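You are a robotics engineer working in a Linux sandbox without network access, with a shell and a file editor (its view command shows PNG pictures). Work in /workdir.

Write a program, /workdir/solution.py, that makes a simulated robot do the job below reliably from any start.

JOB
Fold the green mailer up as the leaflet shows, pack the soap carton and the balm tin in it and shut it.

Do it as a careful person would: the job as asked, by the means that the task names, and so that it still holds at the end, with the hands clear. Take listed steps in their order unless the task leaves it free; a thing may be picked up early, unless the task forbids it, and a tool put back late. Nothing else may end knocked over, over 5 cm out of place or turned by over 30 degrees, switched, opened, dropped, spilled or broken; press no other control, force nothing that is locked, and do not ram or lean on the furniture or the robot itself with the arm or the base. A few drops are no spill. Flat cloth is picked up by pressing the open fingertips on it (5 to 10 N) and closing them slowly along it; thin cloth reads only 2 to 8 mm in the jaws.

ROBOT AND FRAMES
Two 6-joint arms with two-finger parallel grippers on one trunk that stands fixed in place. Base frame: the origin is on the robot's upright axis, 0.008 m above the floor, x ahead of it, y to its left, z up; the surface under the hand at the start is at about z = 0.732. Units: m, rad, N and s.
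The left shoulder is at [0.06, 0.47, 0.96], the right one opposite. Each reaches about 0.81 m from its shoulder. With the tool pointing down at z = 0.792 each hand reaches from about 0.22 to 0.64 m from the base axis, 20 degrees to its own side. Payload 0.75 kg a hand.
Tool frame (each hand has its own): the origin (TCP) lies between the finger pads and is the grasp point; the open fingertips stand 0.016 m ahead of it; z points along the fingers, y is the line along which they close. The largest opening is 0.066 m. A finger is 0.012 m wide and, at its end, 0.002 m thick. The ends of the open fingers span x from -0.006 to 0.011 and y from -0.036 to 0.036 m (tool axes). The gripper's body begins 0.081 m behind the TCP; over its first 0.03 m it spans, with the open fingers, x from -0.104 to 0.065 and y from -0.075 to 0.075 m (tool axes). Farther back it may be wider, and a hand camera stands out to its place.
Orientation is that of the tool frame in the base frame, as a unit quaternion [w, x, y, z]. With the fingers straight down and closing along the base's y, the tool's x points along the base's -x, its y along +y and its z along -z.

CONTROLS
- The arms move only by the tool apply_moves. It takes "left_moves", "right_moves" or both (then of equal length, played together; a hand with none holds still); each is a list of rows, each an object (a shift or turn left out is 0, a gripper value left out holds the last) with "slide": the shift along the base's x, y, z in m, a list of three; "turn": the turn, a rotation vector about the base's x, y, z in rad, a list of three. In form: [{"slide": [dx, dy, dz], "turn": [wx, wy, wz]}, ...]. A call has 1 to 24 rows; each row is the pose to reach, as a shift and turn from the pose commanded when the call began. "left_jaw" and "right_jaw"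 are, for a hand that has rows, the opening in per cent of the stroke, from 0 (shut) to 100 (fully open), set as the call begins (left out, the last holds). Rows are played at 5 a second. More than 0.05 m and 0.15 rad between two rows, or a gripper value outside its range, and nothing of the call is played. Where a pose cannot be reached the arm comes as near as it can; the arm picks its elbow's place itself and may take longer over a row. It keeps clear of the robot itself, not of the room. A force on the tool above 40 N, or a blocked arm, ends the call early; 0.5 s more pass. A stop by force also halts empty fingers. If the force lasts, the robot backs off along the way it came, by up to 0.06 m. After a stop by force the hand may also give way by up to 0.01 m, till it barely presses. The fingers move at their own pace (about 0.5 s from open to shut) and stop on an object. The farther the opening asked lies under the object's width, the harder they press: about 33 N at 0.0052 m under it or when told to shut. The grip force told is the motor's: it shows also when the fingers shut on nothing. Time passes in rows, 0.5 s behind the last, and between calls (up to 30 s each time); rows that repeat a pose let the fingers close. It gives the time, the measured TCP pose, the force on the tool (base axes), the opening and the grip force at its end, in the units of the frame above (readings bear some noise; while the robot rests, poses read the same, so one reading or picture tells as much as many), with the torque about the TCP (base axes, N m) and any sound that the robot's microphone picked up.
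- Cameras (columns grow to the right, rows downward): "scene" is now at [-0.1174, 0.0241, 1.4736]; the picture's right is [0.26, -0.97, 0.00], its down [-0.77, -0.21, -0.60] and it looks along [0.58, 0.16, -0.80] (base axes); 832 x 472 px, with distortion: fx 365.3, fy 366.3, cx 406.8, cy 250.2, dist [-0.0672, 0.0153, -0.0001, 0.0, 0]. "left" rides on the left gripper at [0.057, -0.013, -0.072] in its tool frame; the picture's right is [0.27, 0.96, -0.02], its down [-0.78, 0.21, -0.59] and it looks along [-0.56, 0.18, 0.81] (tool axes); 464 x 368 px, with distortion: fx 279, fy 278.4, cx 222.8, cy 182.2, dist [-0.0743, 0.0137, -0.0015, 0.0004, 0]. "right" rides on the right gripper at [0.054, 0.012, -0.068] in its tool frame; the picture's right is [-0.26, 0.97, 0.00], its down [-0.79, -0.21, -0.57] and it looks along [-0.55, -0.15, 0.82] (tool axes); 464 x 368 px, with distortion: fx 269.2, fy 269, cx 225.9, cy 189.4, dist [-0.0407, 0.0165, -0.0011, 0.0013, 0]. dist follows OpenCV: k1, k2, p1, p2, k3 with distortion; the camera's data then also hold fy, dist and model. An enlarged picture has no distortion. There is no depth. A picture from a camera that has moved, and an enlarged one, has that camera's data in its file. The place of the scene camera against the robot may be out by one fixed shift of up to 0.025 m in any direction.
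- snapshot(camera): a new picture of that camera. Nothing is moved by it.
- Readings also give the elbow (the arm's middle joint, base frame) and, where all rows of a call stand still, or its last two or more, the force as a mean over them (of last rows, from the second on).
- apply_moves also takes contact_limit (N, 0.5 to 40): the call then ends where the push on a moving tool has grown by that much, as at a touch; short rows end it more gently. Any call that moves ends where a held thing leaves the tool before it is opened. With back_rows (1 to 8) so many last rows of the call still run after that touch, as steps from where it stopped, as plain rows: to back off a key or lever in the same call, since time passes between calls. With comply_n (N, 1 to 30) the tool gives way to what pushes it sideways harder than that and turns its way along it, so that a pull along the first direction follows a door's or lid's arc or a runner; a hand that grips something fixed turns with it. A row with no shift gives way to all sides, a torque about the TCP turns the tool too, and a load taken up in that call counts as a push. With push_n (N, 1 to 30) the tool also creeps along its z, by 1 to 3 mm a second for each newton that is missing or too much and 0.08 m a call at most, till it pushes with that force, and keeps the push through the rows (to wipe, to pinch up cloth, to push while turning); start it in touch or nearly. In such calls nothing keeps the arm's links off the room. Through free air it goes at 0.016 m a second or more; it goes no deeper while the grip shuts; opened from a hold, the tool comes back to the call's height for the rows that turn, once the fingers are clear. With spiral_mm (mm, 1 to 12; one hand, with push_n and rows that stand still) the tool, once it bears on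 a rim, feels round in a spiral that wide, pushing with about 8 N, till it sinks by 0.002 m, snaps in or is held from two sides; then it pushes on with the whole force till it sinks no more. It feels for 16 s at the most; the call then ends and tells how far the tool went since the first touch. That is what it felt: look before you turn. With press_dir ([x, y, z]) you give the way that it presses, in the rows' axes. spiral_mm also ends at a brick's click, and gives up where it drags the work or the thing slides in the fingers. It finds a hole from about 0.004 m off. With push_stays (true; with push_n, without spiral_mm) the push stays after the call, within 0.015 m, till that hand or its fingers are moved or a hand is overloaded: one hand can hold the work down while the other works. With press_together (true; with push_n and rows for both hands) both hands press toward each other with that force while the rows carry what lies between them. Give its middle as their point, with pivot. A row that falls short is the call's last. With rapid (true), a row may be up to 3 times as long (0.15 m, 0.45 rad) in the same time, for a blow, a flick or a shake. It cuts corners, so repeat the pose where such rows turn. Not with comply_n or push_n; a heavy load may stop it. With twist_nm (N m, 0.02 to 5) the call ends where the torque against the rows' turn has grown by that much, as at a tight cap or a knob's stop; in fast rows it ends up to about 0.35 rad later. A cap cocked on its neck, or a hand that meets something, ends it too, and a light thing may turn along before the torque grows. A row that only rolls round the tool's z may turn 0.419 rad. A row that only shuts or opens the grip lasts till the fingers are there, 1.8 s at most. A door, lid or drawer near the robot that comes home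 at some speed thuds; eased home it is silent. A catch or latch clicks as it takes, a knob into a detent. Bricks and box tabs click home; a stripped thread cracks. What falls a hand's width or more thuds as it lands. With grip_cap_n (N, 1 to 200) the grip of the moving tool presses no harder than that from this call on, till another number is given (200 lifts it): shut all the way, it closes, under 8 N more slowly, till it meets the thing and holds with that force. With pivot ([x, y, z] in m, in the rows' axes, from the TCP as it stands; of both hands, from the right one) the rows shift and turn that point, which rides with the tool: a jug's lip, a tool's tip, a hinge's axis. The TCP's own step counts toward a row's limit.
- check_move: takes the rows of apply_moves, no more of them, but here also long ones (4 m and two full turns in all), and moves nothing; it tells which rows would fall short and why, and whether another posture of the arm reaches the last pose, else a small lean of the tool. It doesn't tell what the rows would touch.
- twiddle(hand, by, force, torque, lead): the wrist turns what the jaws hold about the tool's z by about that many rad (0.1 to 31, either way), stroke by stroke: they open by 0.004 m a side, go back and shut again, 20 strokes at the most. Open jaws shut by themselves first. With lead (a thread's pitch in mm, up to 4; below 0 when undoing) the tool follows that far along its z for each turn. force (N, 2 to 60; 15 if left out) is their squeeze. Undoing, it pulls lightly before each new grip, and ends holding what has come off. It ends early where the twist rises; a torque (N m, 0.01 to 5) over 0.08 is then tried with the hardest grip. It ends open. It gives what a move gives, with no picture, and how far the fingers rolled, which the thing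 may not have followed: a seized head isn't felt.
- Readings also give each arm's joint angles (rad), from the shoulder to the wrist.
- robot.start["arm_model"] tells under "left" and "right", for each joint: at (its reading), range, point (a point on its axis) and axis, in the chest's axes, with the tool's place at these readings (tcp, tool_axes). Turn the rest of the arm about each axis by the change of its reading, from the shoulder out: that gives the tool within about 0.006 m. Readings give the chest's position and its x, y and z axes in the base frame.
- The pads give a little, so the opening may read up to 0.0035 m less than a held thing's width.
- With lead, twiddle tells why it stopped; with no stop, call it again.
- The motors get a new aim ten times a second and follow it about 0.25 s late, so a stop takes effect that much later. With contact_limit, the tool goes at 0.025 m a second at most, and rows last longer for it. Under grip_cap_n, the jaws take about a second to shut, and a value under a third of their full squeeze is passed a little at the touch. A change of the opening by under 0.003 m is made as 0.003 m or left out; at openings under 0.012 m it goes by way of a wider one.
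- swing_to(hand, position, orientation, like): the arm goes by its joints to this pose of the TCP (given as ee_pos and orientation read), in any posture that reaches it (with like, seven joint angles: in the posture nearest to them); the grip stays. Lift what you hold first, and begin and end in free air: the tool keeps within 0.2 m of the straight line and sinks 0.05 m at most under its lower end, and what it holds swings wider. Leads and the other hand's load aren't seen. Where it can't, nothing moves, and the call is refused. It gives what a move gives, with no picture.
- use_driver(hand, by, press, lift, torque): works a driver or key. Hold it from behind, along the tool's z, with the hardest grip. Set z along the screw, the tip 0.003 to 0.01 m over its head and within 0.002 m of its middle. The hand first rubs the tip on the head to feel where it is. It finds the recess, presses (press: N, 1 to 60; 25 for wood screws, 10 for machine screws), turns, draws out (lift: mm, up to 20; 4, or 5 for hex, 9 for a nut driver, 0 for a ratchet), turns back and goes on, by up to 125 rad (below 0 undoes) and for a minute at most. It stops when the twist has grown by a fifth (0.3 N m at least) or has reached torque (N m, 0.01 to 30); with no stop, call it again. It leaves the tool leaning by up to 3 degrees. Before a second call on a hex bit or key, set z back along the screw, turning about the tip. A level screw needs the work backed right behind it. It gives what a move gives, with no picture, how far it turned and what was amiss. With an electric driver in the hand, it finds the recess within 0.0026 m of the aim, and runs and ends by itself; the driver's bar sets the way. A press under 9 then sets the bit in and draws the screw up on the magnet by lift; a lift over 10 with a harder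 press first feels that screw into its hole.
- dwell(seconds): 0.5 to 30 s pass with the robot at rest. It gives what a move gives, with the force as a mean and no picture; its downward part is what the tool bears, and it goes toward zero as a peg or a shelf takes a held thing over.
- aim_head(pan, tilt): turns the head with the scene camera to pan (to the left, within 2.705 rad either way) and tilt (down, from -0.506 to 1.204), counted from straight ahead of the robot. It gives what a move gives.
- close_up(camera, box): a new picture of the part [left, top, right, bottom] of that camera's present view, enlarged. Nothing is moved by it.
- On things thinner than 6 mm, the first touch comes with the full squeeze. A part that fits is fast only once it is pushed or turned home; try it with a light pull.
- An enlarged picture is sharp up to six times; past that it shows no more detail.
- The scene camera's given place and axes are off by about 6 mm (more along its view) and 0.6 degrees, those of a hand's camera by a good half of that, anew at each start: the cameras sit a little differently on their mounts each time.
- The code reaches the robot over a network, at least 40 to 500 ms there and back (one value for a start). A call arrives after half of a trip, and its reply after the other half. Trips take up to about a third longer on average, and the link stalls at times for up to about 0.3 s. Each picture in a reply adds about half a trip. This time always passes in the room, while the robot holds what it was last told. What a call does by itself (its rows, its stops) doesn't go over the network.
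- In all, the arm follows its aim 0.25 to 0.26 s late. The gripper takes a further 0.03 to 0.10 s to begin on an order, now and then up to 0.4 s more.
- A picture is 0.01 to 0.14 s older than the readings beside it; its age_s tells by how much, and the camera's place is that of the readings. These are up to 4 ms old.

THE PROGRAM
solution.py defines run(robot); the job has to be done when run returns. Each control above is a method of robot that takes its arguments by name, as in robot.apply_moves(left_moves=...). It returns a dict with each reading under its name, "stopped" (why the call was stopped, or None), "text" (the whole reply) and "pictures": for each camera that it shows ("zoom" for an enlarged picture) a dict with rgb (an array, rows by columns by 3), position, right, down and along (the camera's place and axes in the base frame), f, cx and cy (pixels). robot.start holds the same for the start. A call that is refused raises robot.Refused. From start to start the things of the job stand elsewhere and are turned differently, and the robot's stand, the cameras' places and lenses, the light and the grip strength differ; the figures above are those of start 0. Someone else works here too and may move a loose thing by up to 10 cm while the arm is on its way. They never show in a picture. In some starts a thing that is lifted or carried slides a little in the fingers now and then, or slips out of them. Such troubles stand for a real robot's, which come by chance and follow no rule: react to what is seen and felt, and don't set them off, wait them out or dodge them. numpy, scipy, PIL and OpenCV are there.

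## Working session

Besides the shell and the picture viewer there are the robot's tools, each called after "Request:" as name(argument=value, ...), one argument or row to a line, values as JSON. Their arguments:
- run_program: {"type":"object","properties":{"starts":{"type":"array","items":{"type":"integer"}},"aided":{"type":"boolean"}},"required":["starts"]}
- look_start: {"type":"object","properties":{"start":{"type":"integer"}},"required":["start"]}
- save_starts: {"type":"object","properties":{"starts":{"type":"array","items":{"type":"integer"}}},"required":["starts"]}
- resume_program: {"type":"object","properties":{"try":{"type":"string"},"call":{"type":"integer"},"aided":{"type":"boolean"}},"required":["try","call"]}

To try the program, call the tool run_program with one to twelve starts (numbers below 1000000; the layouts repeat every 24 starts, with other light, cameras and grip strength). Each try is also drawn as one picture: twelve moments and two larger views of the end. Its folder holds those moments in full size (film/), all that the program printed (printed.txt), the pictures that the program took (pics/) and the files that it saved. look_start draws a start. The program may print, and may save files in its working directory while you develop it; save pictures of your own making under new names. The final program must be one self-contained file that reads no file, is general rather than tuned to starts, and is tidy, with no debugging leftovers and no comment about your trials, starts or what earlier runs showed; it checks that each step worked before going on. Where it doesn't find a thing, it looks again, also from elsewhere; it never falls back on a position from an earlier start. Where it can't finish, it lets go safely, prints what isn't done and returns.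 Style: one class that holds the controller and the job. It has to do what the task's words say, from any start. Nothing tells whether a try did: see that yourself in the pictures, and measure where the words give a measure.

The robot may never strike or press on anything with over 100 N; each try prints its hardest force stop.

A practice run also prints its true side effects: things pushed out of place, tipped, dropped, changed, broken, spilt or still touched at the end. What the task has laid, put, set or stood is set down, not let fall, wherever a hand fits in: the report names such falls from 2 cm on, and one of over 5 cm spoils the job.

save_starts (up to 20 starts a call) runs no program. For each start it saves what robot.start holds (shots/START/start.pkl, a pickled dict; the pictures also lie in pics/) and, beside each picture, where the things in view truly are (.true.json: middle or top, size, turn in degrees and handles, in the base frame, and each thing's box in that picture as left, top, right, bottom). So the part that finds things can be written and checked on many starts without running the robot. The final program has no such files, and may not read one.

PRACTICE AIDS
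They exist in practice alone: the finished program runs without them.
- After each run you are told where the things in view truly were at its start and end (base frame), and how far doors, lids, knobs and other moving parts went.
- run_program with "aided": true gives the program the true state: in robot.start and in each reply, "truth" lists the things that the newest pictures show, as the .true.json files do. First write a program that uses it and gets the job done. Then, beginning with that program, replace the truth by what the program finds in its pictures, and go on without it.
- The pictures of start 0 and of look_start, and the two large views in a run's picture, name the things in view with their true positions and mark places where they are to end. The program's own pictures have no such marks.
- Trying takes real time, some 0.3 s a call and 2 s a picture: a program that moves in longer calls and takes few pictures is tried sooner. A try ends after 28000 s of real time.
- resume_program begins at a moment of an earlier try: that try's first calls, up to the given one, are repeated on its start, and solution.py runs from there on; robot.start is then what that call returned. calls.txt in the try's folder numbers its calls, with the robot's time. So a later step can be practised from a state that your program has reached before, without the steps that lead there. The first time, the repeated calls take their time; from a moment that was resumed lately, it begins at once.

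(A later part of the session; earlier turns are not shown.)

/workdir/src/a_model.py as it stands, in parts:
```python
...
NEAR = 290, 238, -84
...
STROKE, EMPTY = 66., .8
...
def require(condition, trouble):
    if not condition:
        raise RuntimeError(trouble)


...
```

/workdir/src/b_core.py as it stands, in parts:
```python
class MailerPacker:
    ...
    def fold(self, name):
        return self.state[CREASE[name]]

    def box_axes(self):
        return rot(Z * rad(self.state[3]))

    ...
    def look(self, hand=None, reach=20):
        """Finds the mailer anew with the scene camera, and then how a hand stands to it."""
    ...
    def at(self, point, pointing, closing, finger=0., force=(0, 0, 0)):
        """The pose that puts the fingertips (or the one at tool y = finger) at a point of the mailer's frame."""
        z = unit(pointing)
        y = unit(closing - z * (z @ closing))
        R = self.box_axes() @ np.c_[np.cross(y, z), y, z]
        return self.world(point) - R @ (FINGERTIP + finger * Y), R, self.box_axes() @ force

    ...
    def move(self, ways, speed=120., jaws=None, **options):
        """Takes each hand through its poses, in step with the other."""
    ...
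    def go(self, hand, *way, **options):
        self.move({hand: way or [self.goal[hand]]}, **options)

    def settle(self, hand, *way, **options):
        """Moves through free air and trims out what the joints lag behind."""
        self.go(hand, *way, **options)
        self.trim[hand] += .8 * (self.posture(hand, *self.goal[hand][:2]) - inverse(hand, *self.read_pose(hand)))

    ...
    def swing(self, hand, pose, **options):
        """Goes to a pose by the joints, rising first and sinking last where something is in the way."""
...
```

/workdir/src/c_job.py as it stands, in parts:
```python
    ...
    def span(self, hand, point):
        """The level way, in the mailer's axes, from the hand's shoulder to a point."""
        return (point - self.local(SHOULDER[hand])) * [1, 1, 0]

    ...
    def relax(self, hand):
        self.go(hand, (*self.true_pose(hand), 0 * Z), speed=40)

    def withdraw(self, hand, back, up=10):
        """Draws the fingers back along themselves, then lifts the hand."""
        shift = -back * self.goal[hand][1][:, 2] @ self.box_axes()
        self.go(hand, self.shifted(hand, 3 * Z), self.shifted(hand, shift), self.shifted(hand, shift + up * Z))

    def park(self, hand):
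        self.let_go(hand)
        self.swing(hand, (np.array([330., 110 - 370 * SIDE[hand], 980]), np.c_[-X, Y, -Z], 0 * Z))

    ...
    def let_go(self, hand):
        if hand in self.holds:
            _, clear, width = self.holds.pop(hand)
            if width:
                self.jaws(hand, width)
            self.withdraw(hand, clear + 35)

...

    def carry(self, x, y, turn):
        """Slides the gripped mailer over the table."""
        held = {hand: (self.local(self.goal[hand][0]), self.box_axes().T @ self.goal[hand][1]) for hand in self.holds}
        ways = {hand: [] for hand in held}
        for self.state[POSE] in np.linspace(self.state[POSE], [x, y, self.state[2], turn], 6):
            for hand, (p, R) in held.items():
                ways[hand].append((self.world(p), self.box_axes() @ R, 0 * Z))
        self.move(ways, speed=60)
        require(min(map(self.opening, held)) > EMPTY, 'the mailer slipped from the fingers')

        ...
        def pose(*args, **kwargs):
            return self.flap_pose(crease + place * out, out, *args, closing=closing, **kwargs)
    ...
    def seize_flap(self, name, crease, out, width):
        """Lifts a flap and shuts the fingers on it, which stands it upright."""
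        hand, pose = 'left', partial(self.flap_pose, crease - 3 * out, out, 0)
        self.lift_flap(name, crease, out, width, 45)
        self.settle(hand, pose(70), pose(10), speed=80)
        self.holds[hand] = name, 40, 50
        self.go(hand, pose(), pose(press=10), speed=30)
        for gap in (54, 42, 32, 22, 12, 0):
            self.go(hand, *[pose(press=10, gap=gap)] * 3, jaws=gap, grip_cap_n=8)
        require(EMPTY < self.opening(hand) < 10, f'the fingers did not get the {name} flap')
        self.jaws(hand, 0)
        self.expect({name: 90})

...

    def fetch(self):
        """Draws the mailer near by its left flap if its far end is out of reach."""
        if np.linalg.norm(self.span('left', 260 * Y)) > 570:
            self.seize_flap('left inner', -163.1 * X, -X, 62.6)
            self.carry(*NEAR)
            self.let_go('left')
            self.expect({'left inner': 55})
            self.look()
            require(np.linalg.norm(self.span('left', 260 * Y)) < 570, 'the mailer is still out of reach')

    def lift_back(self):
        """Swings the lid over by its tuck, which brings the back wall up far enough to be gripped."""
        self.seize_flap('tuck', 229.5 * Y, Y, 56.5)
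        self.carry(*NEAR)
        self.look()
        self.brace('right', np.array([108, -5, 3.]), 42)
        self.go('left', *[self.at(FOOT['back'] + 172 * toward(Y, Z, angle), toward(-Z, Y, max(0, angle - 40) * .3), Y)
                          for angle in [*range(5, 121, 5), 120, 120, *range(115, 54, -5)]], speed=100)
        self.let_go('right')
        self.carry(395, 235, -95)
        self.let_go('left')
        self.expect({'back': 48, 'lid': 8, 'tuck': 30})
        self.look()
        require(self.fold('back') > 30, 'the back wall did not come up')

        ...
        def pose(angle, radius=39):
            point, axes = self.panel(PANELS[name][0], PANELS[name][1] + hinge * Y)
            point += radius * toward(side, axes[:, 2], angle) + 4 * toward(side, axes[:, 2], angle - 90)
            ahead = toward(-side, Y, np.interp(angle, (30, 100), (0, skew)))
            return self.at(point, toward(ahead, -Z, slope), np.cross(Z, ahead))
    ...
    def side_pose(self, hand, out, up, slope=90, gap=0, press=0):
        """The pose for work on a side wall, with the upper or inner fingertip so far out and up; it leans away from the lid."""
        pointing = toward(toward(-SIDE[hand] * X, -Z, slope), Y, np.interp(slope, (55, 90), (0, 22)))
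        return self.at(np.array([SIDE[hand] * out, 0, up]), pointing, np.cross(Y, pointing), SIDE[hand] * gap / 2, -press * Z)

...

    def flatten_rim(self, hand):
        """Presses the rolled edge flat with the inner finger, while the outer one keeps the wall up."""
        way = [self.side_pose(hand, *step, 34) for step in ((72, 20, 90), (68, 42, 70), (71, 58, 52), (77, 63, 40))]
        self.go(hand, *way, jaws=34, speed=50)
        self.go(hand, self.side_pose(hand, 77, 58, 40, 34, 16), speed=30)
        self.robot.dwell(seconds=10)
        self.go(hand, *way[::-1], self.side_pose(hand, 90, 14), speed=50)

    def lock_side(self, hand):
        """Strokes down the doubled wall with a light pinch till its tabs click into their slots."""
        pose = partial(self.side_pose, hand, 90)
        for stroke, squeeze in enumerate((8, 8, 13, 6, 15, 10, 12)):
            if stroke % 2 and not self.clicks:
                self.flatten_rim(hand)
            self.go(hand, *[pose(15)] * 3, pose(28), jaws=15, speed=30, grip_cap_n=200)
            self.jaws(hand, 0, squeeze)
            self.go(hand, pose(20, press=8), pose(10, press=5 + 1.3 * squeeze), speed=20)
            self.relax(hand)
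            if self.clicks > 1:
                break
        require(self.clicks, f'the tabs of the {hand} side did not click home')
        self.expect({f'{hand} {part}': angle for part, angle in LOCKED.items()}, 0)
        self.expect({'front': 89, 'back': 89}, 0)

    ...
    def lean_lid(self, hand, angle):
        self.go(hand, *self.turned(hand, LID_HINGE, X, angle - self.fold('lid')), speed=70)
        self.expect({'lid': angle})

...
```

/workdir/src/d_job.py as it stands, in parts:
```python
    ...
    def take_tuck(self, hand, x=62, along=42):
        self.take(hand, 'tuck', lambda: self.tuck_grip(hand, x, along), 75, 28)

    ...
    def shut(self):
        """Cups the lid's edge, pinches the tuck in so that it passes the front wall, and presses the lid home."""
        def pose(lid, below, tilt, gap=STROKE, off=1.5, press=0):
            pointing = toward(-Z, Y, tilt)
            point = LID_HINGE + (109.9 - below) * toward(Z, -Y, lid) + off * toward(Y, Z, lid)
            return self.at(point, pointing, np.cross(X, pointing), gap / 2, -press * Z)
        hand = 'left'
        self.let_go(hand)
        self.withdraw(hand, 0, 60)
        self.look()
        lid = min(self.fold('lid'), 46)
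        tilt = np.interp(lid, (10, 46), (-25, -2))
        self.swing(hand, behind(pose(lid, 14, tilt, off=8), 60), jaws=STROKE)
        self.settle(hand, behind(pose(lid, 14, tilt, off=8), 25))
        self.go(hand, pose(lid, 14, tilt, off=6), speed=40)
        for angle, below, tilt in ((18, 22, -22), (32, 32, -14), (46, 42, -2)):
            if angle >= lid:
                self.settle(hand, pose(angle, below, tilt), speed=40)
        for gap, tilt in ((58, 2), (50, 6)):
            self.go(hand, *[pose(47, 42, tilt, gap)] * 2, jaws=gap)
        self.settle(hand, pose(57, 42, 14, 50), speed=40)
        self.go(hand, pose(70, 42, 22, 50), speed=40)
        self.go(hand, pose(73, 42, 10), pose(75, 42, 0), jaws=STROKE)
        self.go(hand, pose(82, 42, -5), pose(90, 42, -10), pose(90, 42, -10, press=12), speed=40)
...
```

```bash
cd /workdir && cat > jobs/e1.py <<'EOF'
def job(d):
    h='left'; pose=partial(d.side_pose,h,90)
    for top,squeeze in ((48,13),(54,16),(54,20)):
        d.go(h,*[pose(15)]*3,d.side_pose(h,82,30),d.side_pose(h,80,top),jaws=34,speed=50,grip_cap_n=200)
        d.go(h,*[d.side_pose(h,86,top)]*3,jaws=20)
        d.go(h,*[pose(top)]*4,jaws=0,grip_cap_n=squeeze)
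        d.go(h,pose(top-3,press=12),speed=20)
        d.go(h,pose(top-8,press=20),speed=20)
        d.robot.dwell(seconds=5)
        d.go(h,pose(top-16,press=22),speed=20)
        d.go(h,pose(top-26,press=22),speed=20)
        d.relax(h)
        if d.clicks: break
EOF
./mk e1 072 pinch_left
```

```text
072_start10 call 307
```

Request:
resume_program(
  try="072_start10",
  call=307,
  aided=true,
)

```text
start 10: the program ran to its end; ended at 770 s after 27 calls; force stops 0; side effects: order box is still touched; order box right side is still touched; order box right inner is still touched; order box left side is still touched; order box left inner is still touched; picture: runs/074_start10/film.png
truly, at the start (base frame, m): green mailer middle [0.331, 0.165, 0.737], turned -88.0 degrees; soap carton middle [0.331, -0.12, 0.755], turned 168.0 degrees; green mailer inside top [0.335, 0.165, 0.738], turned -88.0 degrees; balm tin middle [0.357, -0.193, 0.754], turned -92.0 degrees; order board middle [0.344, -0.174, 0.74], turned -168.0 degrees; green mailer right inner wall middle [0.337, -0.029, 0.737], turned to 0.0 degrees (shut 90.0, open 0.0); green mailer right wall top middle [0.336, 0.005, 0.737], turned to 0.0 degrees (shut 90.0, open 0.0); green mailer left outer wall middle [0.327, 0.29, 0.737], turned to -0.0 degrees (shut 90.0, open 0.0); green mailer left back ear middle [0.414, 0.283, 0.737], turned to 0.0 degrees (shut 90.0, open 0.0); green mailer back wall middle [0.419, 0.168, 0.737], turned to -0.0 degrees (shut 90.0, open 0.0); green mailer right outer wall middle [0.335, 0.04, 0.737], turned to -0.0 degrees (shut 90.0, open 0.0); green mailer left wall top middle [0.326, 0.325, 0.737], turned to 0.0 degrees (shut 90.0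, open 0.0); green mailer left front ear middle [0.241, 0.277, 0.737], turned to -0.0 degrees (shut 90.0, open 0.0); green mailer front wall middle [0.243, 0.163, 0.737], turned to 0.0 degrees (shut 90.0, open 0.0); green mailer left inner wall middle [0.325, 0.359, 0.737], turned to 0.0 degrees (shut 90.0, open 0.0); green mailer right front ear middle [0.248, 0.048, 0.737], turned to -0.0 degrees (shut 90.0, open 0.0)
truly, at the end (base frame, m): green mailer middle [0.398, 0.115, 0.737], turned -97.0 degrees; soap carton middle [0.331, -0.12, 0.755], turned 168.0 degrees; green mailer inside top [0.401, 0.115, 0.739], turned -97.0 degrees; balm tin middle [0.357, -0.193, 0.754], turned -92.0 degrees; green mailer left inner wall middle [0.408, 0.201, 0.773], turned to 118.5 degrees (shut 90.0, open 0.0); green mailer left outer wall middle [0.409, 0.207, 0.77], turned to 90.4 degrees (shut 90.0, open 0.0); green mailer right outer wall middle [0.386, 0.022, 0.769], turned to 90.0 degrees (shut 90.0, open 0.0); green mailer right inner wall middle [0.387, 0.029, 0.77], turned to 100.1 degrees (shut 90.0, open 0.0); green mailer left wall top middle [0.409, 0.204, 0.803], turned to 61.1 degrees (shut 90.0, open 0.0); green mailer left front ear middle [0.377, 0.208, 0.769], turned to 89.9 degrees (shut 90.0, open 0.0); green mailer right front ear middle [0.354, 0.03, 0.768], turned to 89.6 degrees (shut 90.0, open 0.0); green mailer right wall top middle [0.386, 0.026, 0.801], turned to 80.3 degrees (shut 90.0, open 0.0); green mailer back wall middle [0.454, 0.108, 0.769], turned to 88.8 degrees (shut 90.0, open 0.0); green mailer left lid wing middle [0.492, 0.209, 0.851], turned to 0.1 degrees (shut 90.0, open 0.0); green mailer front wall middle [0.341, 0.122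, 0.769], turned to 88.4 degrees (shut 90.0, open 0.0); green mailer right lid wing middle [0.465, 0.0, 0.85], turned to 1.2 degrees (shut 90.0, open 0.0)
truly, parts that move: green mailer right inner wall turns from 90 (shut) to 0 (open) degrees: 0 at the start, 0 to 100.1 on the way, 100.1 at the end; green mailer right wall top turns from 90 (shut) to 0 (open) degrees: 0 at the start, 0 to 80.3 on the way, 80.3 at the end; green mailer left outer wall turns from 90 (shut) to 0 (open) degrees: -0 at the start, -0 to 90.5 on the way, 90.4 at the end; green mailer left back ear turns from 90 (shut) to 0 (open) degrees: 0 at the start, 0 to 0 on the way, 0 at the end; green mailer back wall turns from 90 (shut) to 0 (open) degrees: -0 at the start, -0 to 88.8 on the way, 88.8 at the end; green mailer right outer wall turns from 90 (shut) to 0 (open) degrees: -0 at the start, -0 to 90.3 on the way, 90 at the end; green mailer left wall top turns from 90 (shut) to 0 (open) degrees: 0 at the start, 0 to 61.5 on the way, 61.1 at the end; green mailer left front ear turns from 90 (shut) to 0 (open) degrees: -0 at the start, -0 to 91.9 on the way, 89.9 at the end
```

```bash
cd /workdir && ./lg 170; cat > jobs/e2.py <<'EOF'
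def job(d):
    h='left'
    def pose(up,press=0,dx=0,dy=0): return d.at(np.array([-20.+dx,60+dy,3+up]),-Z,Y,force=-press*Z)
    d.swing(h,pose(70),jaws=66); d.settle(h,pose(10),speed=80)
    d.go(h,pose(0),pose(0,6),speed=30)
    d.go(h,pose(0,6,-20),speed=30)
    d.go(h,pose(0,6,-40),speed=30)
    d.go(h,pose(0,12,-60),speed=30)
    d.go(h,pose(0,12,-80),speed=30)
    d.go(h,pose(0,2,-100),speed=30)
    d.go(h,pose(0,2,-120),speed=30)
EOF
./mk e2 062 calibrate
```

```text
308 job l -82,-1,47 e-2,-1,-1 F-1,1,-9 w34.3 g1 M399,116,-98,t2 LfE=89 Li=113 Lo=88 Lt=27 b=89 f=88
309 job l -88,0,48 e-2,0,0 F9,10,-8 w18.4 g1 M400,115,-99,t1 LfE=90 Li=128 Lo=90 Lt=30 b=89 f=88
310 job l -89,-1,48 e1,-1,0 F6,8,-3 w13.8 g11 M399,115,-98,t1 LfE=90 Li=131 Lo=90 Lt=34 b=89 f=88
311 job l -91,-3,42 e-1,-3,-3 F2,0,14 w11.9 g11 M398,115,-98,t0 LfE=90 Li=128 Lo=90 Lt=42 b=89 f=88
312 job l -92,-3,35 e-2,-3,-5 F5,4,16 w10.8 g10 M398,115,-98,t0 LfE=90 Li=124 Lo=90 Lt=51 b=89 f=88
314 job l -93,-4,27 e-3,-4,-5 F2,2,21 w8.9 g13 M398,115,-98,t0 LfE=90 Li=119 Lo=90 Lt=60 b=89 f=88
315 job l -93,-4,18 e-3,-4,-4 F2,0,20 w8.9 g12 M398,115,-98,t0 LfE=90 Li=119 Lo=90 Lt=61 b=89 f=88
316 relax l -93,-4,19 e-1,0,1 F0,1,-2 w8.6 g12 M398,115,-98,t0 LfE=90 Li=119 Lo=90 Lt=61 b=89 f=88
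317 job l -82,0,53 e-2,0,-1 F0,0,-9 w33.8 g1 M398,115,-97,t1 LfE=89 Li=94 Lo=88 Lt=38 b=89 f=88
318 job l -89,1,54 e-3,1,0 F7,10,-7 w18.4 g2 M398,115,-98,t1 LfE=92 Li=112 Lo=89 Lt=42 b=89 f=88
319 job l -91,1,54 e-1,1,0 F8,10,-3 w9.7 g15 M398,115,-98,t1 LfE=90 Li=126 Lo=90 Lt=46 b=89 f=88
320 job l -92,-1,50 e-2,-1,-1 F1,-1,19 w9.2 g14 M397,115,-97,t0 LfE=90 Li=124 Lo=90 Lt=50 b=89 f=88
321 job l -92,-1,49 e-2,-1,3 F0,-4,31 w8.4 g19 M397,115,-97,t0 LfE=90 Li=122 Lo=90 Lt=57 b=89 f=88
323 job l -93,0,42 e-3,0,4 F-4,-6,31 w8.6 g20 M397,115,-97,t0 LfE=90 Li=119 Lo=90 Lt=61 b=89 f=88
324 job l -93,-1,26 e-3,-1,-2 F0,1,21 w8.6 g13 M397,115,-97,t0 LfE=90 Li=118 Lo=90 Lt=62 b=89 f=88
325 relax l -93,0,27 e-1,0,2 F-3,-5,-6 w8.4 g14 M398,115,-97,t0 LfE=90 Li=118 Lo=90 Lt=61 b=89 f=88
326 job l -83,0,54 e-3,0,0 F-1,0,-4 w35.1 g1 M398,115,-97,t1 LfE=89 Li=93 Lo=87 Lt=38 b=89 f=88
327 job l -89,1,54 e-3,1,0 F8,11,-7 w19.4 g1 M398,115,-98,t1 LfE=92 Li=108 Lo=89 Lt=43 b=89 f=88
328 job l -92,0,54 e-2,0,0 F3,6,-3 w9.2 g19 M398,115,-97,t1 LfE=90 Li=126 Lo=90 Lt=47 b=89 f=88
329 job l -92,0,51 e-2,0,0 F-1,-2,15 w8.6 g21 M397,115,-97,t0 LfE=90 Li=124 Lo=90 Lt=52 b=89 f=88
330 job l -92,0,50 e-2,0,4 F-2,-5,34 w8.1 g20 M397,115,-97,t0 LfE=90 Li=122 Lo=90 Lt=57 b=89 f=88
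332 job l -92,0,40 e-2,0,2 F-3,-5,28 w8.4 g17 M397,115,-97,t0 LfE=90 Li=119 Lo=90 Lt=61 b=89 f=88
333 job l -93,1,31 e-3,1,3 F-2,-3,31 w8.9 g18 M397,115,-97,t0 LfE=90 Li=118 Lo=90 Lt=61 b=89 f=88
334 relax l -93,1,32 e0,0,1 F-1,-3,-1 w8.4 g16 M397,115,-97,t0 LfE=90 Li=118 Lo=90 Lt=61 b=89 f=88
062_start10 call 26
```

Request:
resume_program(
  try="062_start10",
  call=26,
  aided=true,
)

```text
start 10: the program ran to its end; ended at 63 s after 9 calls; force stops 0; side effects: order box is still touched; picture: runs/075_start10/film.png
truly, at the start (base frame, m): green mailer middle [0.331, 0.165, 0.737], turned -88.0 degrees; soap carton middle [0.331, -0.12, 0.755], turned 168.0 degrees; green mailer inside top [0.335, 0.165, 0.738], turned -88.0 degrees; balm tin middle [0.357, -0.193, 0.754], turned -92.0 degrees; order board middle [0.344, -0.174, 0.74], turned -168.0 degrees; green mailer right inner wall middle [0.337, -0.029, 0.737], turned to 0.0 degrees (shut 90.0, open 0.0); green mailer right wall top middle [0.336, 0.005, 0.737], turned to 0.0 degrees (shut 90.0, open 0.0); green mailer left outer wall middle [0.327, 0.29, 0.737], turned to -0.0 degrees (shut 90.0, open 0.0); green mailer left back ear middle [0.414, 0.283, 0.737], turned to 0.0 degrees (shut 90.0, open 0.0); green mailer back wall middle [0.419, 0.168, 0.737], turned to -0.0 degrees (shut 90.0, open 0.0); green mailer right outer wall middle [0.335, 0.04, 0.737], turned to -0.0 degrees (shut 90.0, open 0.0); green mailer left wall top middle [0.326, 0.325, 0.737], turned to 0.0 degrees (shut 90.0, open 0.0); green mailer left front ear middle [0.241, 0.277, 0.737], turned to -0.0 degrees (shut 90.0, open 0.0); green mailer front wall middle [0.243, 0.163, 0.737],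 turned to 0.0 degrees (shut 90.0, open 0.0); green mailer left inner wall middle [0.325, 0.359, 0.737], turned to 0.0 degrees (shut 90.0, open 0.0); green mailer right front ear middle [0.248, 0.048, 0.737], turned to -0.0 degrees (shut 90.0, open 0.0)
truly, at the end (base frame, m): green mailer middle [0.329, 0.264, 0.737], turned -90.0 degrees; soap carton middle [0.331, -0.12, 0.755], turned 168.0 degrees; green mailer inside top [0.333, 0.264, 0.738], turned -90.0 degrees; balm tin middle [0.357, -0.193, 0.754], turned -92.0 degrees; green mailer back wall middle [0.417, 0.264, 0.737], turned to 0.0 degrees (shut 90.0, open 0.0); green mailer left back ear middle [0.415, 0.379, 0.737], turned to 0.0 degrees (shut 90.0, open 0.0); green mailer left outer wall middle [0.329, 0.389, 0.737], turned to 0.0 degrees (shut 90.0, open 0.0); green mailer lid middle [0.504, 0.265, 0.737], turned to -0.0 degrees (shut 90.0, open 0.0); green mailer left lid wing middle [0.503, 0.37, 0.737], turned to 0.0 degrees (shut 90.0, open 0.0); green mailer left wall top middle [0.328, 0.424, 0.737], turned to 0.0 degrees (shut 90.0, open 0.0); green mailer front wall middle [0.241, 0.263, 0.737], turned to 0.0 degrees (shut 90.0, open 0.0); green mailer right back ear middle [0.416, 0.149, 0.737], turned to 0.0 degrees (shut 90.0, open 0.0); green mailer left front ear middle [0.242, 0.378, 0.737], turned to 0.0 degrees (shut 90.0, open 0.0); green mailer right outer wall middle [0.33, 0.139, 0.737], turned to 0.0 degrees (shut 90.0, open 0.0); green mailer left inner wall middle [0.328, 0.458, 0.737], turned to 0.0 degrees (shut 90.0, open 0.0); green mailer right lid wing middle [0.504, 0.159, 0.737], turned to 0.0 degrees (shut 90.0, open 0.0)
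truly, parts that move: green mailer right inner wall turns from 90 (shut) to 0 (open) degrees: 0 at the start, 0 to 0 on the way, 0 at the end; green mailer right wall top turns from 90 (shut) to 0 (open) degrees: 0 at the start, 0 to 0 on the way, -0 at the end; green mailer left outer wall turns from 90 (shut) to 0 (open) degrees: -0 at the start, -0 to -0 on the way, 0 at the end; green mailer left back ear turns from 90 (shut) to 0 (open) degrees: 0 at the start, 0 to 0 on the way, 0 at the end; green mailer back wall turns from 90 (shut) to 0 (open) degrees: -0 at the start, -0 to -0 on the way, 0 at the end; green mailer right outer wall turns from 90 (shut) to 0 (open) degrees: -0 at the start, -0 to -0 on the way, 0 at the end; green mailer left wall top turns from 90 (shut) to 0 (open) degrees: 0 at the start, 0 to 0 on the way, 0 at the end; green mailer left front ear turns from 90 (shut) to 0 (open) degrees: -0 at the start, -0 to -0 on the way, 0 at the end
```

```bash
cd /workdir && ./lg 170
```

```text
27 swing l -21,61,72 e-1,1,-1 F-8,-7,2 w65.9 g0 M331,165,-88,t0 
28 job l -21,59,12 e-1,-1,-1 F2,2,4 w65.9 g0 M331,165,-88,t0 
29 job l -19,60,5 e1,0,2 F1,0,16 w65.3 g0 M332,164,-88,t0 
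30 job l -31,57,5 e9,-3,2 F11,6,2 w65.9 g0 M329,175,-89,t0 
31 job l -51,57,5 e9,-3,2 F10,7,4 w65.9 g0 M328,192,-89,t0 
32 job l -70,56,4 e10,-4,1 F10,6,6 w65.9 g0 M327,209,-89,t0 
33 job l -90,56,4 e10,-4,1 F10,6,8 w65.9 g0 M326,227,-89,t0 
34 job l -114,60,4 e6,0,1 F9,8,0 w65.9 g0 M329,246,-89,t0 
35 job l -135,60,4 e5,0,1 F8,8,-2 w65.9 g0 M329,263,-90,t0 
```

```bash
cd /workdir && python3 - <<'EOF'
import re
s=open('src/c_job.py').read()
a=s.index('    def flatten_rim'); b=s.index('    def lock_side')
s=s[:a]+s[b:]
s=s.replace("""        for stroke, squeeze in enumerate((8, 8, 13, 6, 15, 10, 12)):
            if stroke % 2 and not self.clicks:
                self.flatten_rim(hand)
""","""        for squeeze in (8, 13, 6, 15, 10):
""")
s=s.replace('''    def carry(self, x, y, turn):
        """Slides the gripped mailer over the table."""''','''    def carry(self, x, y, turn, press=0):
        """Slides the held mailer over the table."""''').replace("self.box_axes() @ R, 0 * Z))\n        self.move(ways, speed=60)","self.box_axes() @ R, -press * Z))\n        self.move(ways, speed=60)")
a=s.index('    def fetch'); b=s.index('    def lift_back')
s=s[:a]+'''    def fetch(self):
        """Draws the mailer near under the fingertips if its far end is out of reach."""
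        def pose(up):
            return self.at(np.array([-20, 60, up]), -Z, Y)
        if np.linalg.norm(self.span('left', 260 * Y)) > 570:
            self.swing('left', pose(70), jaws=STROKE)
            self.settle('left', pose(13), speed=80)
            self.holds['left'] = 'blank', 30, 0
            self.go('left', pose(3), speed=30)
            self.carry(*NEAR, 8)
            self.let_go('left')
            self.look()
            require(np.linalg.norm(self.span('left', 260 * Y)) < 570, 'the mailer is still out of reach')

'''+s[b:]
s=s.replace('''        """Lifts a flap and shuts the fingers on it, which stands it upright."""''','''        """Lifts a flap and shuts the fingers on it, which stands it upright."""''')
open('src/c_job.py','w').write(s)
s=open('src/d_job.py').read()
s=s.replace("""        hand = 'left'
        self.let_go(hand)
        self.withdraw(hand, 0, 60)
""","""        hand = 'left'
        if self.fold('lid') < 0:
            self.take_tuck(hand)
            self.park('right')
            self.lean_lid(hand, 35)
            self.robot.dwell(seconds=10)
            self.lean_lid(hand, 15)
        self.let_go(hand)
        self.withdraw(hand, 0, 60)
""")
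open('src/d_job.py','w').write(s)
EOF
./mk a1; python3 dry.py 10 | grep -v '^$' | grep -v '^='; ./mk a1 062 calibrate
```

```text
 115 park left {'tuck/hull2': '1/24:0 2/24:0 3/24:10'} [-12. -10. 119.   0.  70.  29.]
 117 bend_wall right {'deck': 1.0} [ 76.  61.  63. -77.  45.  47.]
 163 lift_side left {'q5': 3.01} [ -7.  32. 140. -94.  64. 172.]
 174 take left {'tuck/hull4': '21/23:9 22/23:1 23/23:0'} [-53.  10. 122.  29.  38. 104.]
062_start10 call 26
```

Request:
resume_program(
  try="062_start10",
  call=26,
  aided=true,
)

```text
start 10: the program ran to its end; ended at 940 s after 359 calls; force stops 0; side effects: none; picture: runs/076_start10/film.png
truly, at the start (base frame, m): green mailer middle [0.331, 0.165, 0.737], turned -88.0 degrees; soap carton middle [0.331, -0.12, 0.755], turned 168.0 degrees; green mailer inside top [0.335, 0.165, 0.738], turned -88.0 degrees; balm tin middle [0.357, -0.193, 0.754], turned -92.0 degrees; order board middle [0.344, -0.174, 0.74], turned -168.0 degrees; green mailer right inner wall middle [0.337, -0.029, 0.737], turned to 0.0 degrees (shut 90.0, open 0.0); green mailer right wall top middle [0.336, 0.005, 0.737], turned to 0.0 degrees (shut 90.0, open 0.0); green mailer left outer wall middle [0.327, 0.29, 0.737], turned to -0.0 degrees (shut 90.0, open 0.0); green mailer left back ear middle [0.414, 0.283, 0.737], turned to 0.0 degrees (shut 90.0, open 0.0); green mailer back wall middle [0.419, 0.168, 0.737], turned to -0.0 degrees (shut 90.0, open 0.0); green mailer right outer wall middle [0.335, 0.04, 0.737], turned to -0.0 degrees (shut 90.0, open 0.0); green mailer left wall top middle [0.326, 0.325, 0.737], turned to 0.0 degrees (shut 90.0, open 0.0); green mailer left front ear middle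 [0.241, 0.277, 0.737], turned to -0.0 degrees (shut 90.0, open 0.0); green mailer front wall middle [0.243, 0.163, 0.737], turned to 0.0 degrees (shut 90.0, open 0.0); green mailer left inner wall middle [0.325, 0.359, 0.737], turned to 0.0 degrees (shut 90.0, open 0.0); green mailer right front ear middle [0.248, 0.048, 0.737], turned to -0.0 degrees (shut 90.0, open 0.0)
truly, at the end (base frame, m): green mailer middle [0.337, 0.114, 0.737], turned -89.0 degrees; soap carton middle [0.331, -0.12, 0.755], turned 168.0 degrees; green mailer inside top [0.341, 0.114, 0.738], turned -89.0 degrees; balm tin middle [0.357, -0.193, 0.754], turned -92.0 degrees; order board middle [0.344, -0.174, 0.74], turned -168.0 degrees; green mailer left wall top middle [0.336, 0.204, 0.801], turned to 81.3 degrees (shut 90.0, open 0.0); green mailer right wall top middle [0.339, 0.024, 0.801], turned to 79.8 degrees (shut 90.0, open 0.0); green mailer left outer wall middle [0.336, 0.207, 0.769], turned to 89.6 degrees (shut 90.0, open 0.0); green mailer left inner wall middle [0.336, 0.2, 0.77], turned to 98.0 degrees (shut 90.0, open 0.0); green mailer left front ear middle [0.304, 0.203, 0.768], turned to 89.5 degrees (shut 90.0, open 0.0); green mailer left lid wing middle [0.337, 0.196, 0.774], turned to 89.1 degrees (shut 90.0, open 0.0); green mailer right outer wall middle [0.339, 0.02, 0.769], turned to 89.6 degrees (shut 90.0, open 0.0); green mailer right front ear middle [0.307, 0.023, 0.768], turned to 89.5 degrees (shut 90.0, open 0.0); green mailer right inner wall middle [0.339, 0.027, 0.77], turned to 99.4 degrees (shut 90.0, open 0.0); green mailer right lid wing middle [0.339, 0.031, 0.774], turned to 89.1 degrees (shut 90.0, open 0.0); green mailer lid middle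 [0.337, 0.114, 0.798], turned to 91.2 degrees (shut 90.0, open 0.0)
truly, parts that move: green mailer right inner wall turns from 90 (shut) to 0 (open) degrees: 0 at the start, 0 to 109.3 on the way, 99.4 at the end; green mailer right wall top turns from 90 (shut) to 0 (open) degrees: 0 at the start, 0 to 91.5 on the way, 79.8 at the end; green mailer left outer wall turns from 90 (shut) to 0 (open) degrees: -0 at the start, -0.4 to 90.3 on the way, 89.6 at the end; green mailer left back ear turns from 90 (shut) to 0 (open) degrees: 0 at the start, -2.4 to 143 on the way, 89.5 at the end; green mailer back wall turns from 90 (shut) to 0 (open) degrees: -0 at the start, -0 to 136.2 on the way, 91.2 at the end; green mailer right outer wall turns from 90 (shut) to 0 (open) degrees: -0 at the start, -1.2 to 90.4 on the way, 89.6 at the end; green mailer left wall top turns from 90 (shut) to 0 (open) degrees: 0 at the start, -0.2 to 99 on the way, 81.3 at the end; green mailer left front ear turns from 90 (shut) to 0 (open) degrees: -0 at the start, -6.7 to 163.1 on the way, 89.5 at the end
```

```bash
cd /workdir && ./lg 200 | grep -E '!|=====| fit' | cut -c1-170
```

```text
32 fit 166/172 295,224,733,-88 off 9,-1,2,0 t0 
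32 ===== fetch
34 fit 223/229 295,224,733,-88 off 9,-1,2,0 t0 
43 fit 213/230 297,228,733,-89 off 9,-0,2,-0 t0 
52 fit 213/227 300,229,733,-88 off 9,0,2,0 t0 tuck=7
61 fit 216/227 298,231,733,-89 off 9,-0,2,-0 t0 tuck=29
70 fit 207/224 294,237,733,-89 off 9,-1,2,0 t0 tuck=45
79 fit 208/225 291,242,733,-90 off 9,0,2,-0 t0 tuck=60
91 fit 196/212 287,238,733,-86 off 9,0,2,-0 t0 tuck=87
102 fit 207/217 391,234,733,-95 off 9,-1,2,-0 t0 b=49 tuck=29
102 ===== lift_back
107 fit 178/194 391,234,733,-95 off 9,-1,2,-0 t0 b=51 tuck=30
116 fit 188/200 388,235,733,-94 off 9,-1,2,-0 t0 f=24 b=46 tuck=29
125 fit 182/195 389,235,733,-94 off 9,-1,2,0 t0 f=42 b=46 tuck=29
134 fit 128/177 396,233,733,-94 off 5,-0,2,-1 t0 f=61 b=44 tuck=34
137 fit 105/175 394,234,733,-95 off 7,-1,2,-0 t0 f=67(#60) b=48 tuck=33
146 ===== fold_front
150 fit 225/242 375,229,733,-112 off 8,-2,2,-0 t0 f=88 b=37 tuck=28
166 fit 293/314 368,229,733,-97 off 10,-1,2,-0 t0 f=83 b=78 tuck=30
166 ===== fold_back
168 fit 240/255 368,229,733,-97 off 10,-1,2,-0 t0 f=83 b=77 tuck=30
176 fit 234/252 370,230,733,-97 off 10,-2,2,1 t0 f=89 b=75 tuck=30
181 fit 250/257 371,228,733,-97 off 10,-1,2,-0 t0 f=89 b=63 tuck=30 LbE=86
181 ===== fold_ear_left_back
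184 fit 249/257 372,229,733,-97 off 10,-1,2,-0 t0 f=89 b=63 tuck=30 LbE=86
189 fit 247/253 374,228,733,-97 off 10,-2,2,-0 t0 f=90 b=63 tuck=30 LfE=98 LbE=86
189 ===== fold_ear_left_front
191 fit 235/242 374,228,733,-97 off 10,-2,2,-0 t0 f=90 b=63 tuck=30 LfE=99 LbE=86
203 fit 257/266 363,183,733,-90 off 9,-2,2,0 t0 f=88 b=64 tuck=30 LfE=108(#95) LbE=86
208 fit 251/264 364,185,733,-89 off 10,-2,2,0 t0 f=88 b=61 tuck=31 LfE=111(#95) LbE=85 RbE=86
208 ===== fold_ear_right_back
211 fit 228/237 363,184,733,-90 off 10,-3,2,-0 t0 f=90 b=61 tuck=30 LfE=111(#95) LbE=86 RbE=86
216 fit 244/260 364,185,733,-90 off 9,-2,2,-0 t0 f=90 b=61 tuck=30 LfE=111(#95) LbE=86 RfE=90 RbE=86
216 ===== fold_ear_right_front
225 fit 208/235 364,185,733,-89 off 10,-3,2,0 t0 f=90 b=63 tuck=30 LfE=112(#95) LbE=85 Lo=0(#9) RfE=90 RbE=86 Ro=47
232 fit 213/265 336,113,733,-88 off 8,-3,2,0 t0 f=82 b=64 tuck=31 LfE=98 LbE=85 Lo=0(#8) RfE=92 RbE=96(#87) Ro=46
240 fit 200/209 337,113,733,-86 off 9,-2,2,0 t0 f=83 b=89 tuck=30 LfE=96 LbE=88 Lo=0(#8) RfE=96 RbE=99 Ro=46
251 fit 205/219 337,113,734,-86 off 9,-2,2,0 t0 f=82 b=89 lid=-27 tuck=31 LfE=97 LbE=89 Lo=0(#8) RfE=96 RbE=99 Ro=46
259 ===== pinch_right
260 lock_side r 92,-4,20 e0,0,0 F-1,0,0 w15.1 g0 M336,109,-90,t1 LbE=91 LfE=95 Lo=8 RbE=90 RfE=90 Ri=108 Ro=90 Rt=70 b=89 !stopped in row 6 (right hand): the held thing l
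262 lock_side r 92,-1,9 e2,-1,-1 F0,-2,21 w9.2 g14 M336,108,-89,t0 LbE=90 LfE=95 Lo=8 RbE=90 RfE=90 Ri=100 Ro=90 Rt=80 b=89 !heard: click, click
263 ===== fold_right_side
268 fit 129/187 326,111,734,-89 off 10,-3,2,1 t0 lid=-23 tuck=31 LfE=98 LbE=86
277 fit 210/229 395,110,734,-98 off 10,-2,2,-0 t0 lid=-24 tuck=32 LfE=95 LbE=85 Lo=38
279 fit 206/230 395,110,734,-98 off 10,-2,2,-0 t0 lid=-24 tuck=32 LfE=95 LbE=85 Lo=38
287 ===== pinch_left
294 lock_side l -92,7,13 e-2,7,3 F-1,-2,28 w8.9 g18 M406,109,-100,t0 LbE=90 LfE=90 Li=100 Lo=90 Lt=80 b=89 f=88 !heard: click, click
295 ===== fold_left_side
304 fit 197/222 344,108,734,-60 off 9,-1,2,1 t0 lid=-23 tuck=31
304 ===== tray
307 fit 157/174 344,109,734,-60 off 9,-2,2,1 t0 lid=-23 tuck=30
317 fit 199/223 348,121,734,-88 off 9,-1,2,-0 t0 lid=-23 tuck=32
325 fit 184/204 349,121,734,-88 off 9,-2,2,-0 t0 lid=-9 tuck=30
333 ===== fold_tuck
337 fit 192/218 354,121,733,-88 off 8,-1,2,-0 t0 lid=-7 tuck=83 RW=-7
342 fit 184/209 346,118,733,-88 off 9,-1,2,-0 t0 lid=-12 tuck=88 LW=87 RW=-9
342 ===== fold_wing_left
344 fit 183/213 346,118,733,-88 off 9,-1,2,-0 t0 lid=-12 tuck=88 LW=87 RW=-10
352 fit 200/236 348,118,733,-88 off 9,-2,3,-0 t1 lid=-12 tuck=88 LW=87 RW=-11
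357 fit 186/225 352,118,733,-87 off 9,-1,3,0 t1 lid=-11 tuck=86 LW=88 RW=84
357 ===== fold_wing_right
366 fit 173/200 350,113,733,-89 off 8,-1,2,-0 t0 lid=10 tuck=84 LW=87 RW=89
385 fit 105/154 328,115,733,-89 off 9,-1,2,-0 t0 lid=103 tuck=95 LW=87 RW=87
385 ===== shut
```

View /workdir/runs/076_start10/film.png

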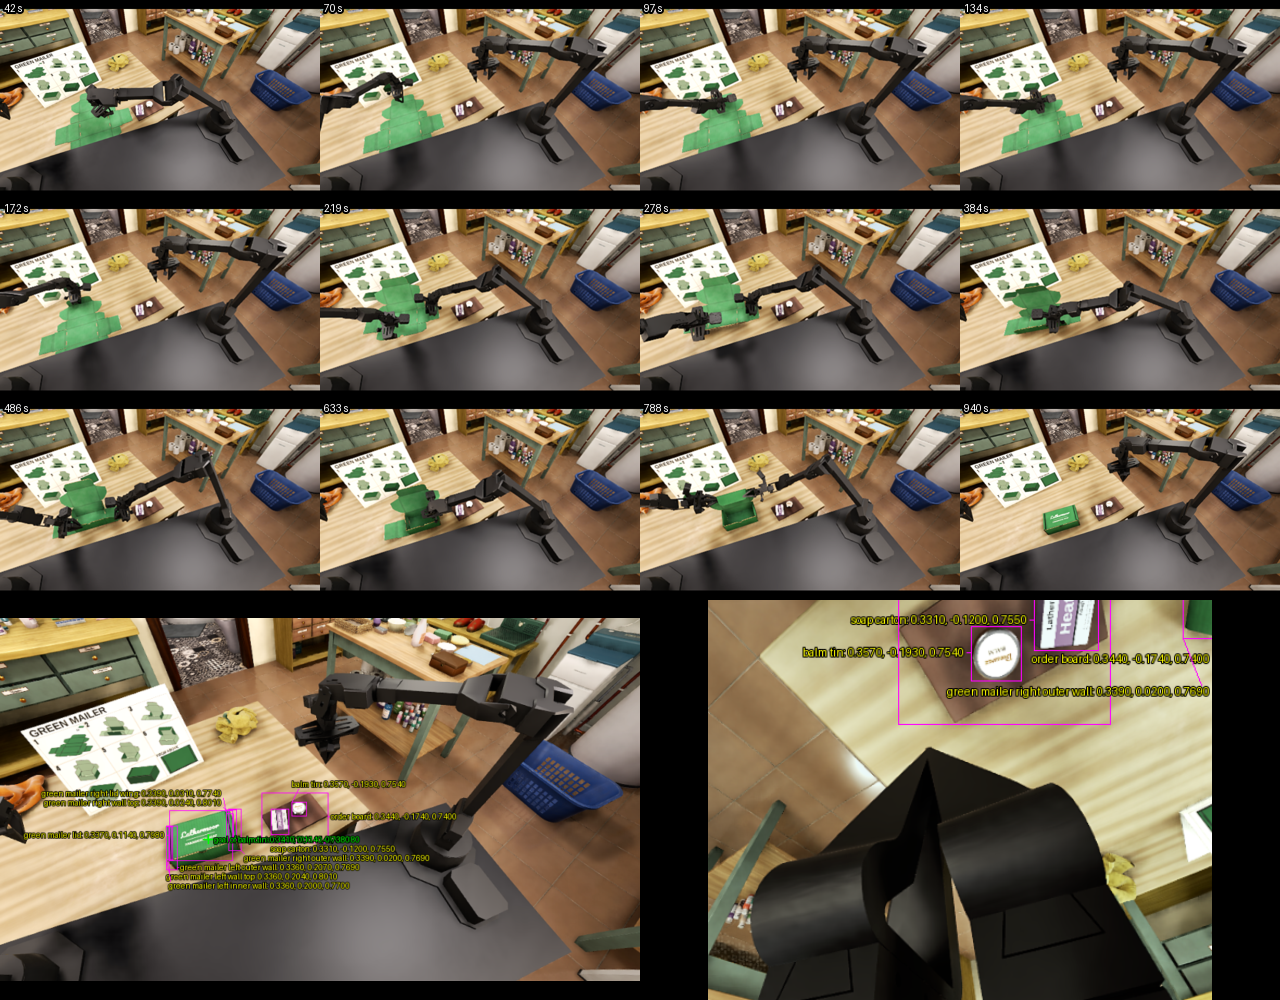

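```bash
cd /workdir && ./lg 175 | awk '($1>=280 && $1<=295) || $1>=366'
```

```text
280 handfit 100/117 [-1.4  0.3  0.2]
281 roll_side l -150,1,66 e0,1,0 F-2,10,-9 w0.0 g23 M405,108,-98,t0 LbE=86 LfE=95 Lo=50 b=89
282 roll_side l -138,2,63 e-1,2,1 F-1,11,-8 w51.6 g0 M405,108,-98,t0 LbE=88 LfE=95 Lo=72 b=89
283 roll_side l -80,6,37 e3,6,5 F1,-1,6 w51.8 g0 M405,107,-98,t0 LbE=90 LfE=94 Li=37 Lo=90 Lt=99 b=89 f=88
284 roll_side l -86,6,25 e4,6,5 F3,2,5 w51.8 g0 M405,107,-98,t0 LbE=90 LfE=93 Li=51 Lo=90 Lt=99 b=89 f=88
285 roll_side l -87,5,17 e3,5,3 F1,0,5 w42.1 g1 M405,108,-98,t0 LbE=90 LfE=92 Li=60 Lo=90 Lt=99 b=89 f=88
286 roll_side l -84,3,17 e6,3,3 F-1,-3,5 w28.4 g1 M403,110,-98,t0 LbE=89 LfE=89 Li=63 Lo=89 Lt=98 b=89 f=88
287 roll_side l -89,6,17 e1,6,3 F1,0,6 w16.5 g6 M405,110,-99,t0 LbE=90 LfE=90 Li=99 Lo=89 Lt=74 b=89 f=88
287 ===== pinch_left
288 lock_side l -89,3,27 e1,3,-1 F8,9,-11 w15.7 g4 M403,111,-99,t3 LbE=90 LfE=90 Li=100 Lo=89 Lt=73 b=89 f=88
289 jaws l -90,2,27 e0,2,-1 F4,4,-10 w15.1 g7 M402,111,-98,t3 LbE=90 LfE=90 Li=101 Lo=89 Lt=72 b=89 f=88
290 lock_side l -90,1,8 e0,1,-2 F-1,-2,16 w14.9 g6 M402,111,-98,t0 LbE=90 LfE=90 Li=104 Lo=90 Lt=70 b=89 f=88
291 relax l -92,9,14 e-1,8,6 F-3,-3,-1 w11.9 g5 M406,110,-100,t2 LbE=90 LfE=90 Li=108 Lo=90 Lt=69 b=89 f=88
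292 lock_side l -91,5,28 e-1,5,0 F6,9,-9 w15.1 g0 M406,109,-100,t0 LbE=90 LfE=90 Li=109 Lo=90 Lt=70 b=89 f=88
293 jaws l -93,5,28 e-3,5,0 F7,7,-2 w8.9 g17 M406,109,-100,t0 LbE=90 LfE=90 Li=109 Lo=90 Lt=71 b=89 f=88
294 lock_side l -92,7,13 e-2,7,3 F-1,-2,28 w8.9 g18 M406,109,-100,t0 LbE=90 LfE=90 Li=100 Lo=90 Lt=80 b=89 f=88 !heard: click, click
295 relax l -92,11,18 e0,5,5 F-6,-7,0 w8.9 g17 M409,108,-101,t1 LbE=90 LfE=90 Li=100 Lo=90 Lt=81 b=89 f=89
295 ===== fold_left_side
366 fit 173/200 350,113,733,-89 off 8,-1,2,-0 t0 lid=10 tuck=84 LW=87 RW=89
368 swing l -1,45,229 e-1,2,0 F-17,-18,-5 w65.9 g0 M358,112,-89,t0 LW=88 RW=84 b=91 lid=8 tuck=84
369 shut l 0,31,194 e0,2,-3 F18,20,1 w65.9 g0 M358,112,-89,t0 LW=88 RW=84 b=91 f=90 lid=8 tuck=84
370 shut l -1,18,172 e-1,2,-2 F16,18,-2 w65.9 g0 M358,112,-89,t0 LW=88 RW=84 b=91 f=90 lid=8 tuck=84
371 shut l 0,2,161 e0,2,0 F15,15,-1 w65.9 g0 M347,111,-89,t0 LW=88 RW=84 b=91 f=90 lid=10 tuck=84
372 shut l 0,-13,142 e0,2,2 F13,11,1 w65.9 g0 M346,111,-89,t0 LW=88 RW=84 b=91 f=90 lid=21 tuck=90
373 shut l 1,-23,119 e1,1,5 F12,9,2 w65.9 g1 M346,111,-89,t0 LW=88 RW=87 b=91 f=90 lid=34 tuck=101
374 shut l 1,-22,111 e1,-1,0 F11,7,1 w58.3 g1 M342,112,-89,t0 LW=88 RW=87 b=91 f=90 lid=37 tuck=114
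375 shut l 1,-19,109 e1,-2,0 F5,3,-1 w48.6 g1 M339,112,-89,t0 LW=88 RW=87 b=91 f=90 lid=36 tuck=128
376 shut l 2,-24,99 e2,0,2 F10,6,2 w48.9 g2 M339,112,-89,t0 LW=88 RW=88 b=91 f=90 lid=45 tuck=128
377 shut l 2,-33,80 e2,-3,0 F2,0,10 w49.1 g3 M339,112,-89,t0 LW=88 RW=88 b=91 f=90 lid=65 tuck=126
378 shut l 0,-40,83 e0,2,0 F-9,-4,3 w65.9 g0 M339,112,-89,t0 LW=89 RW=89 b=91 f=90 lid=69 tuck=104
379 shut l 0,-43,71 e0,1,-1 F6,3,21 w65.9 g0 M339,112,-89,t0 LW=89 RW=89 b=91 f=89 lid=91 tuck=88
381 shut l -1,-46,143 e-1,-2,-8 F1,2,-6 w65.9 g0 M337,114,-89,t0 LW=89 RW=89 b=91 f=89 lid=91 tuck=88
383 swing l -364,-22,227 e3,-5,-4 F1,10,1 w65.9 g0 M337,114,-89,t0 LW=89 RW=89
384 swing r 373,-31,231 e0,0,1 F-6,10,1 w0.0 g23 M337,114,-89,t0 LW=89 RW=89
385 fit 105/154 328,115,733,-89 off 9,-1,2,-0 t0 lid=103 tuck=95 LW=87 RW=87
385 ===== shut
```

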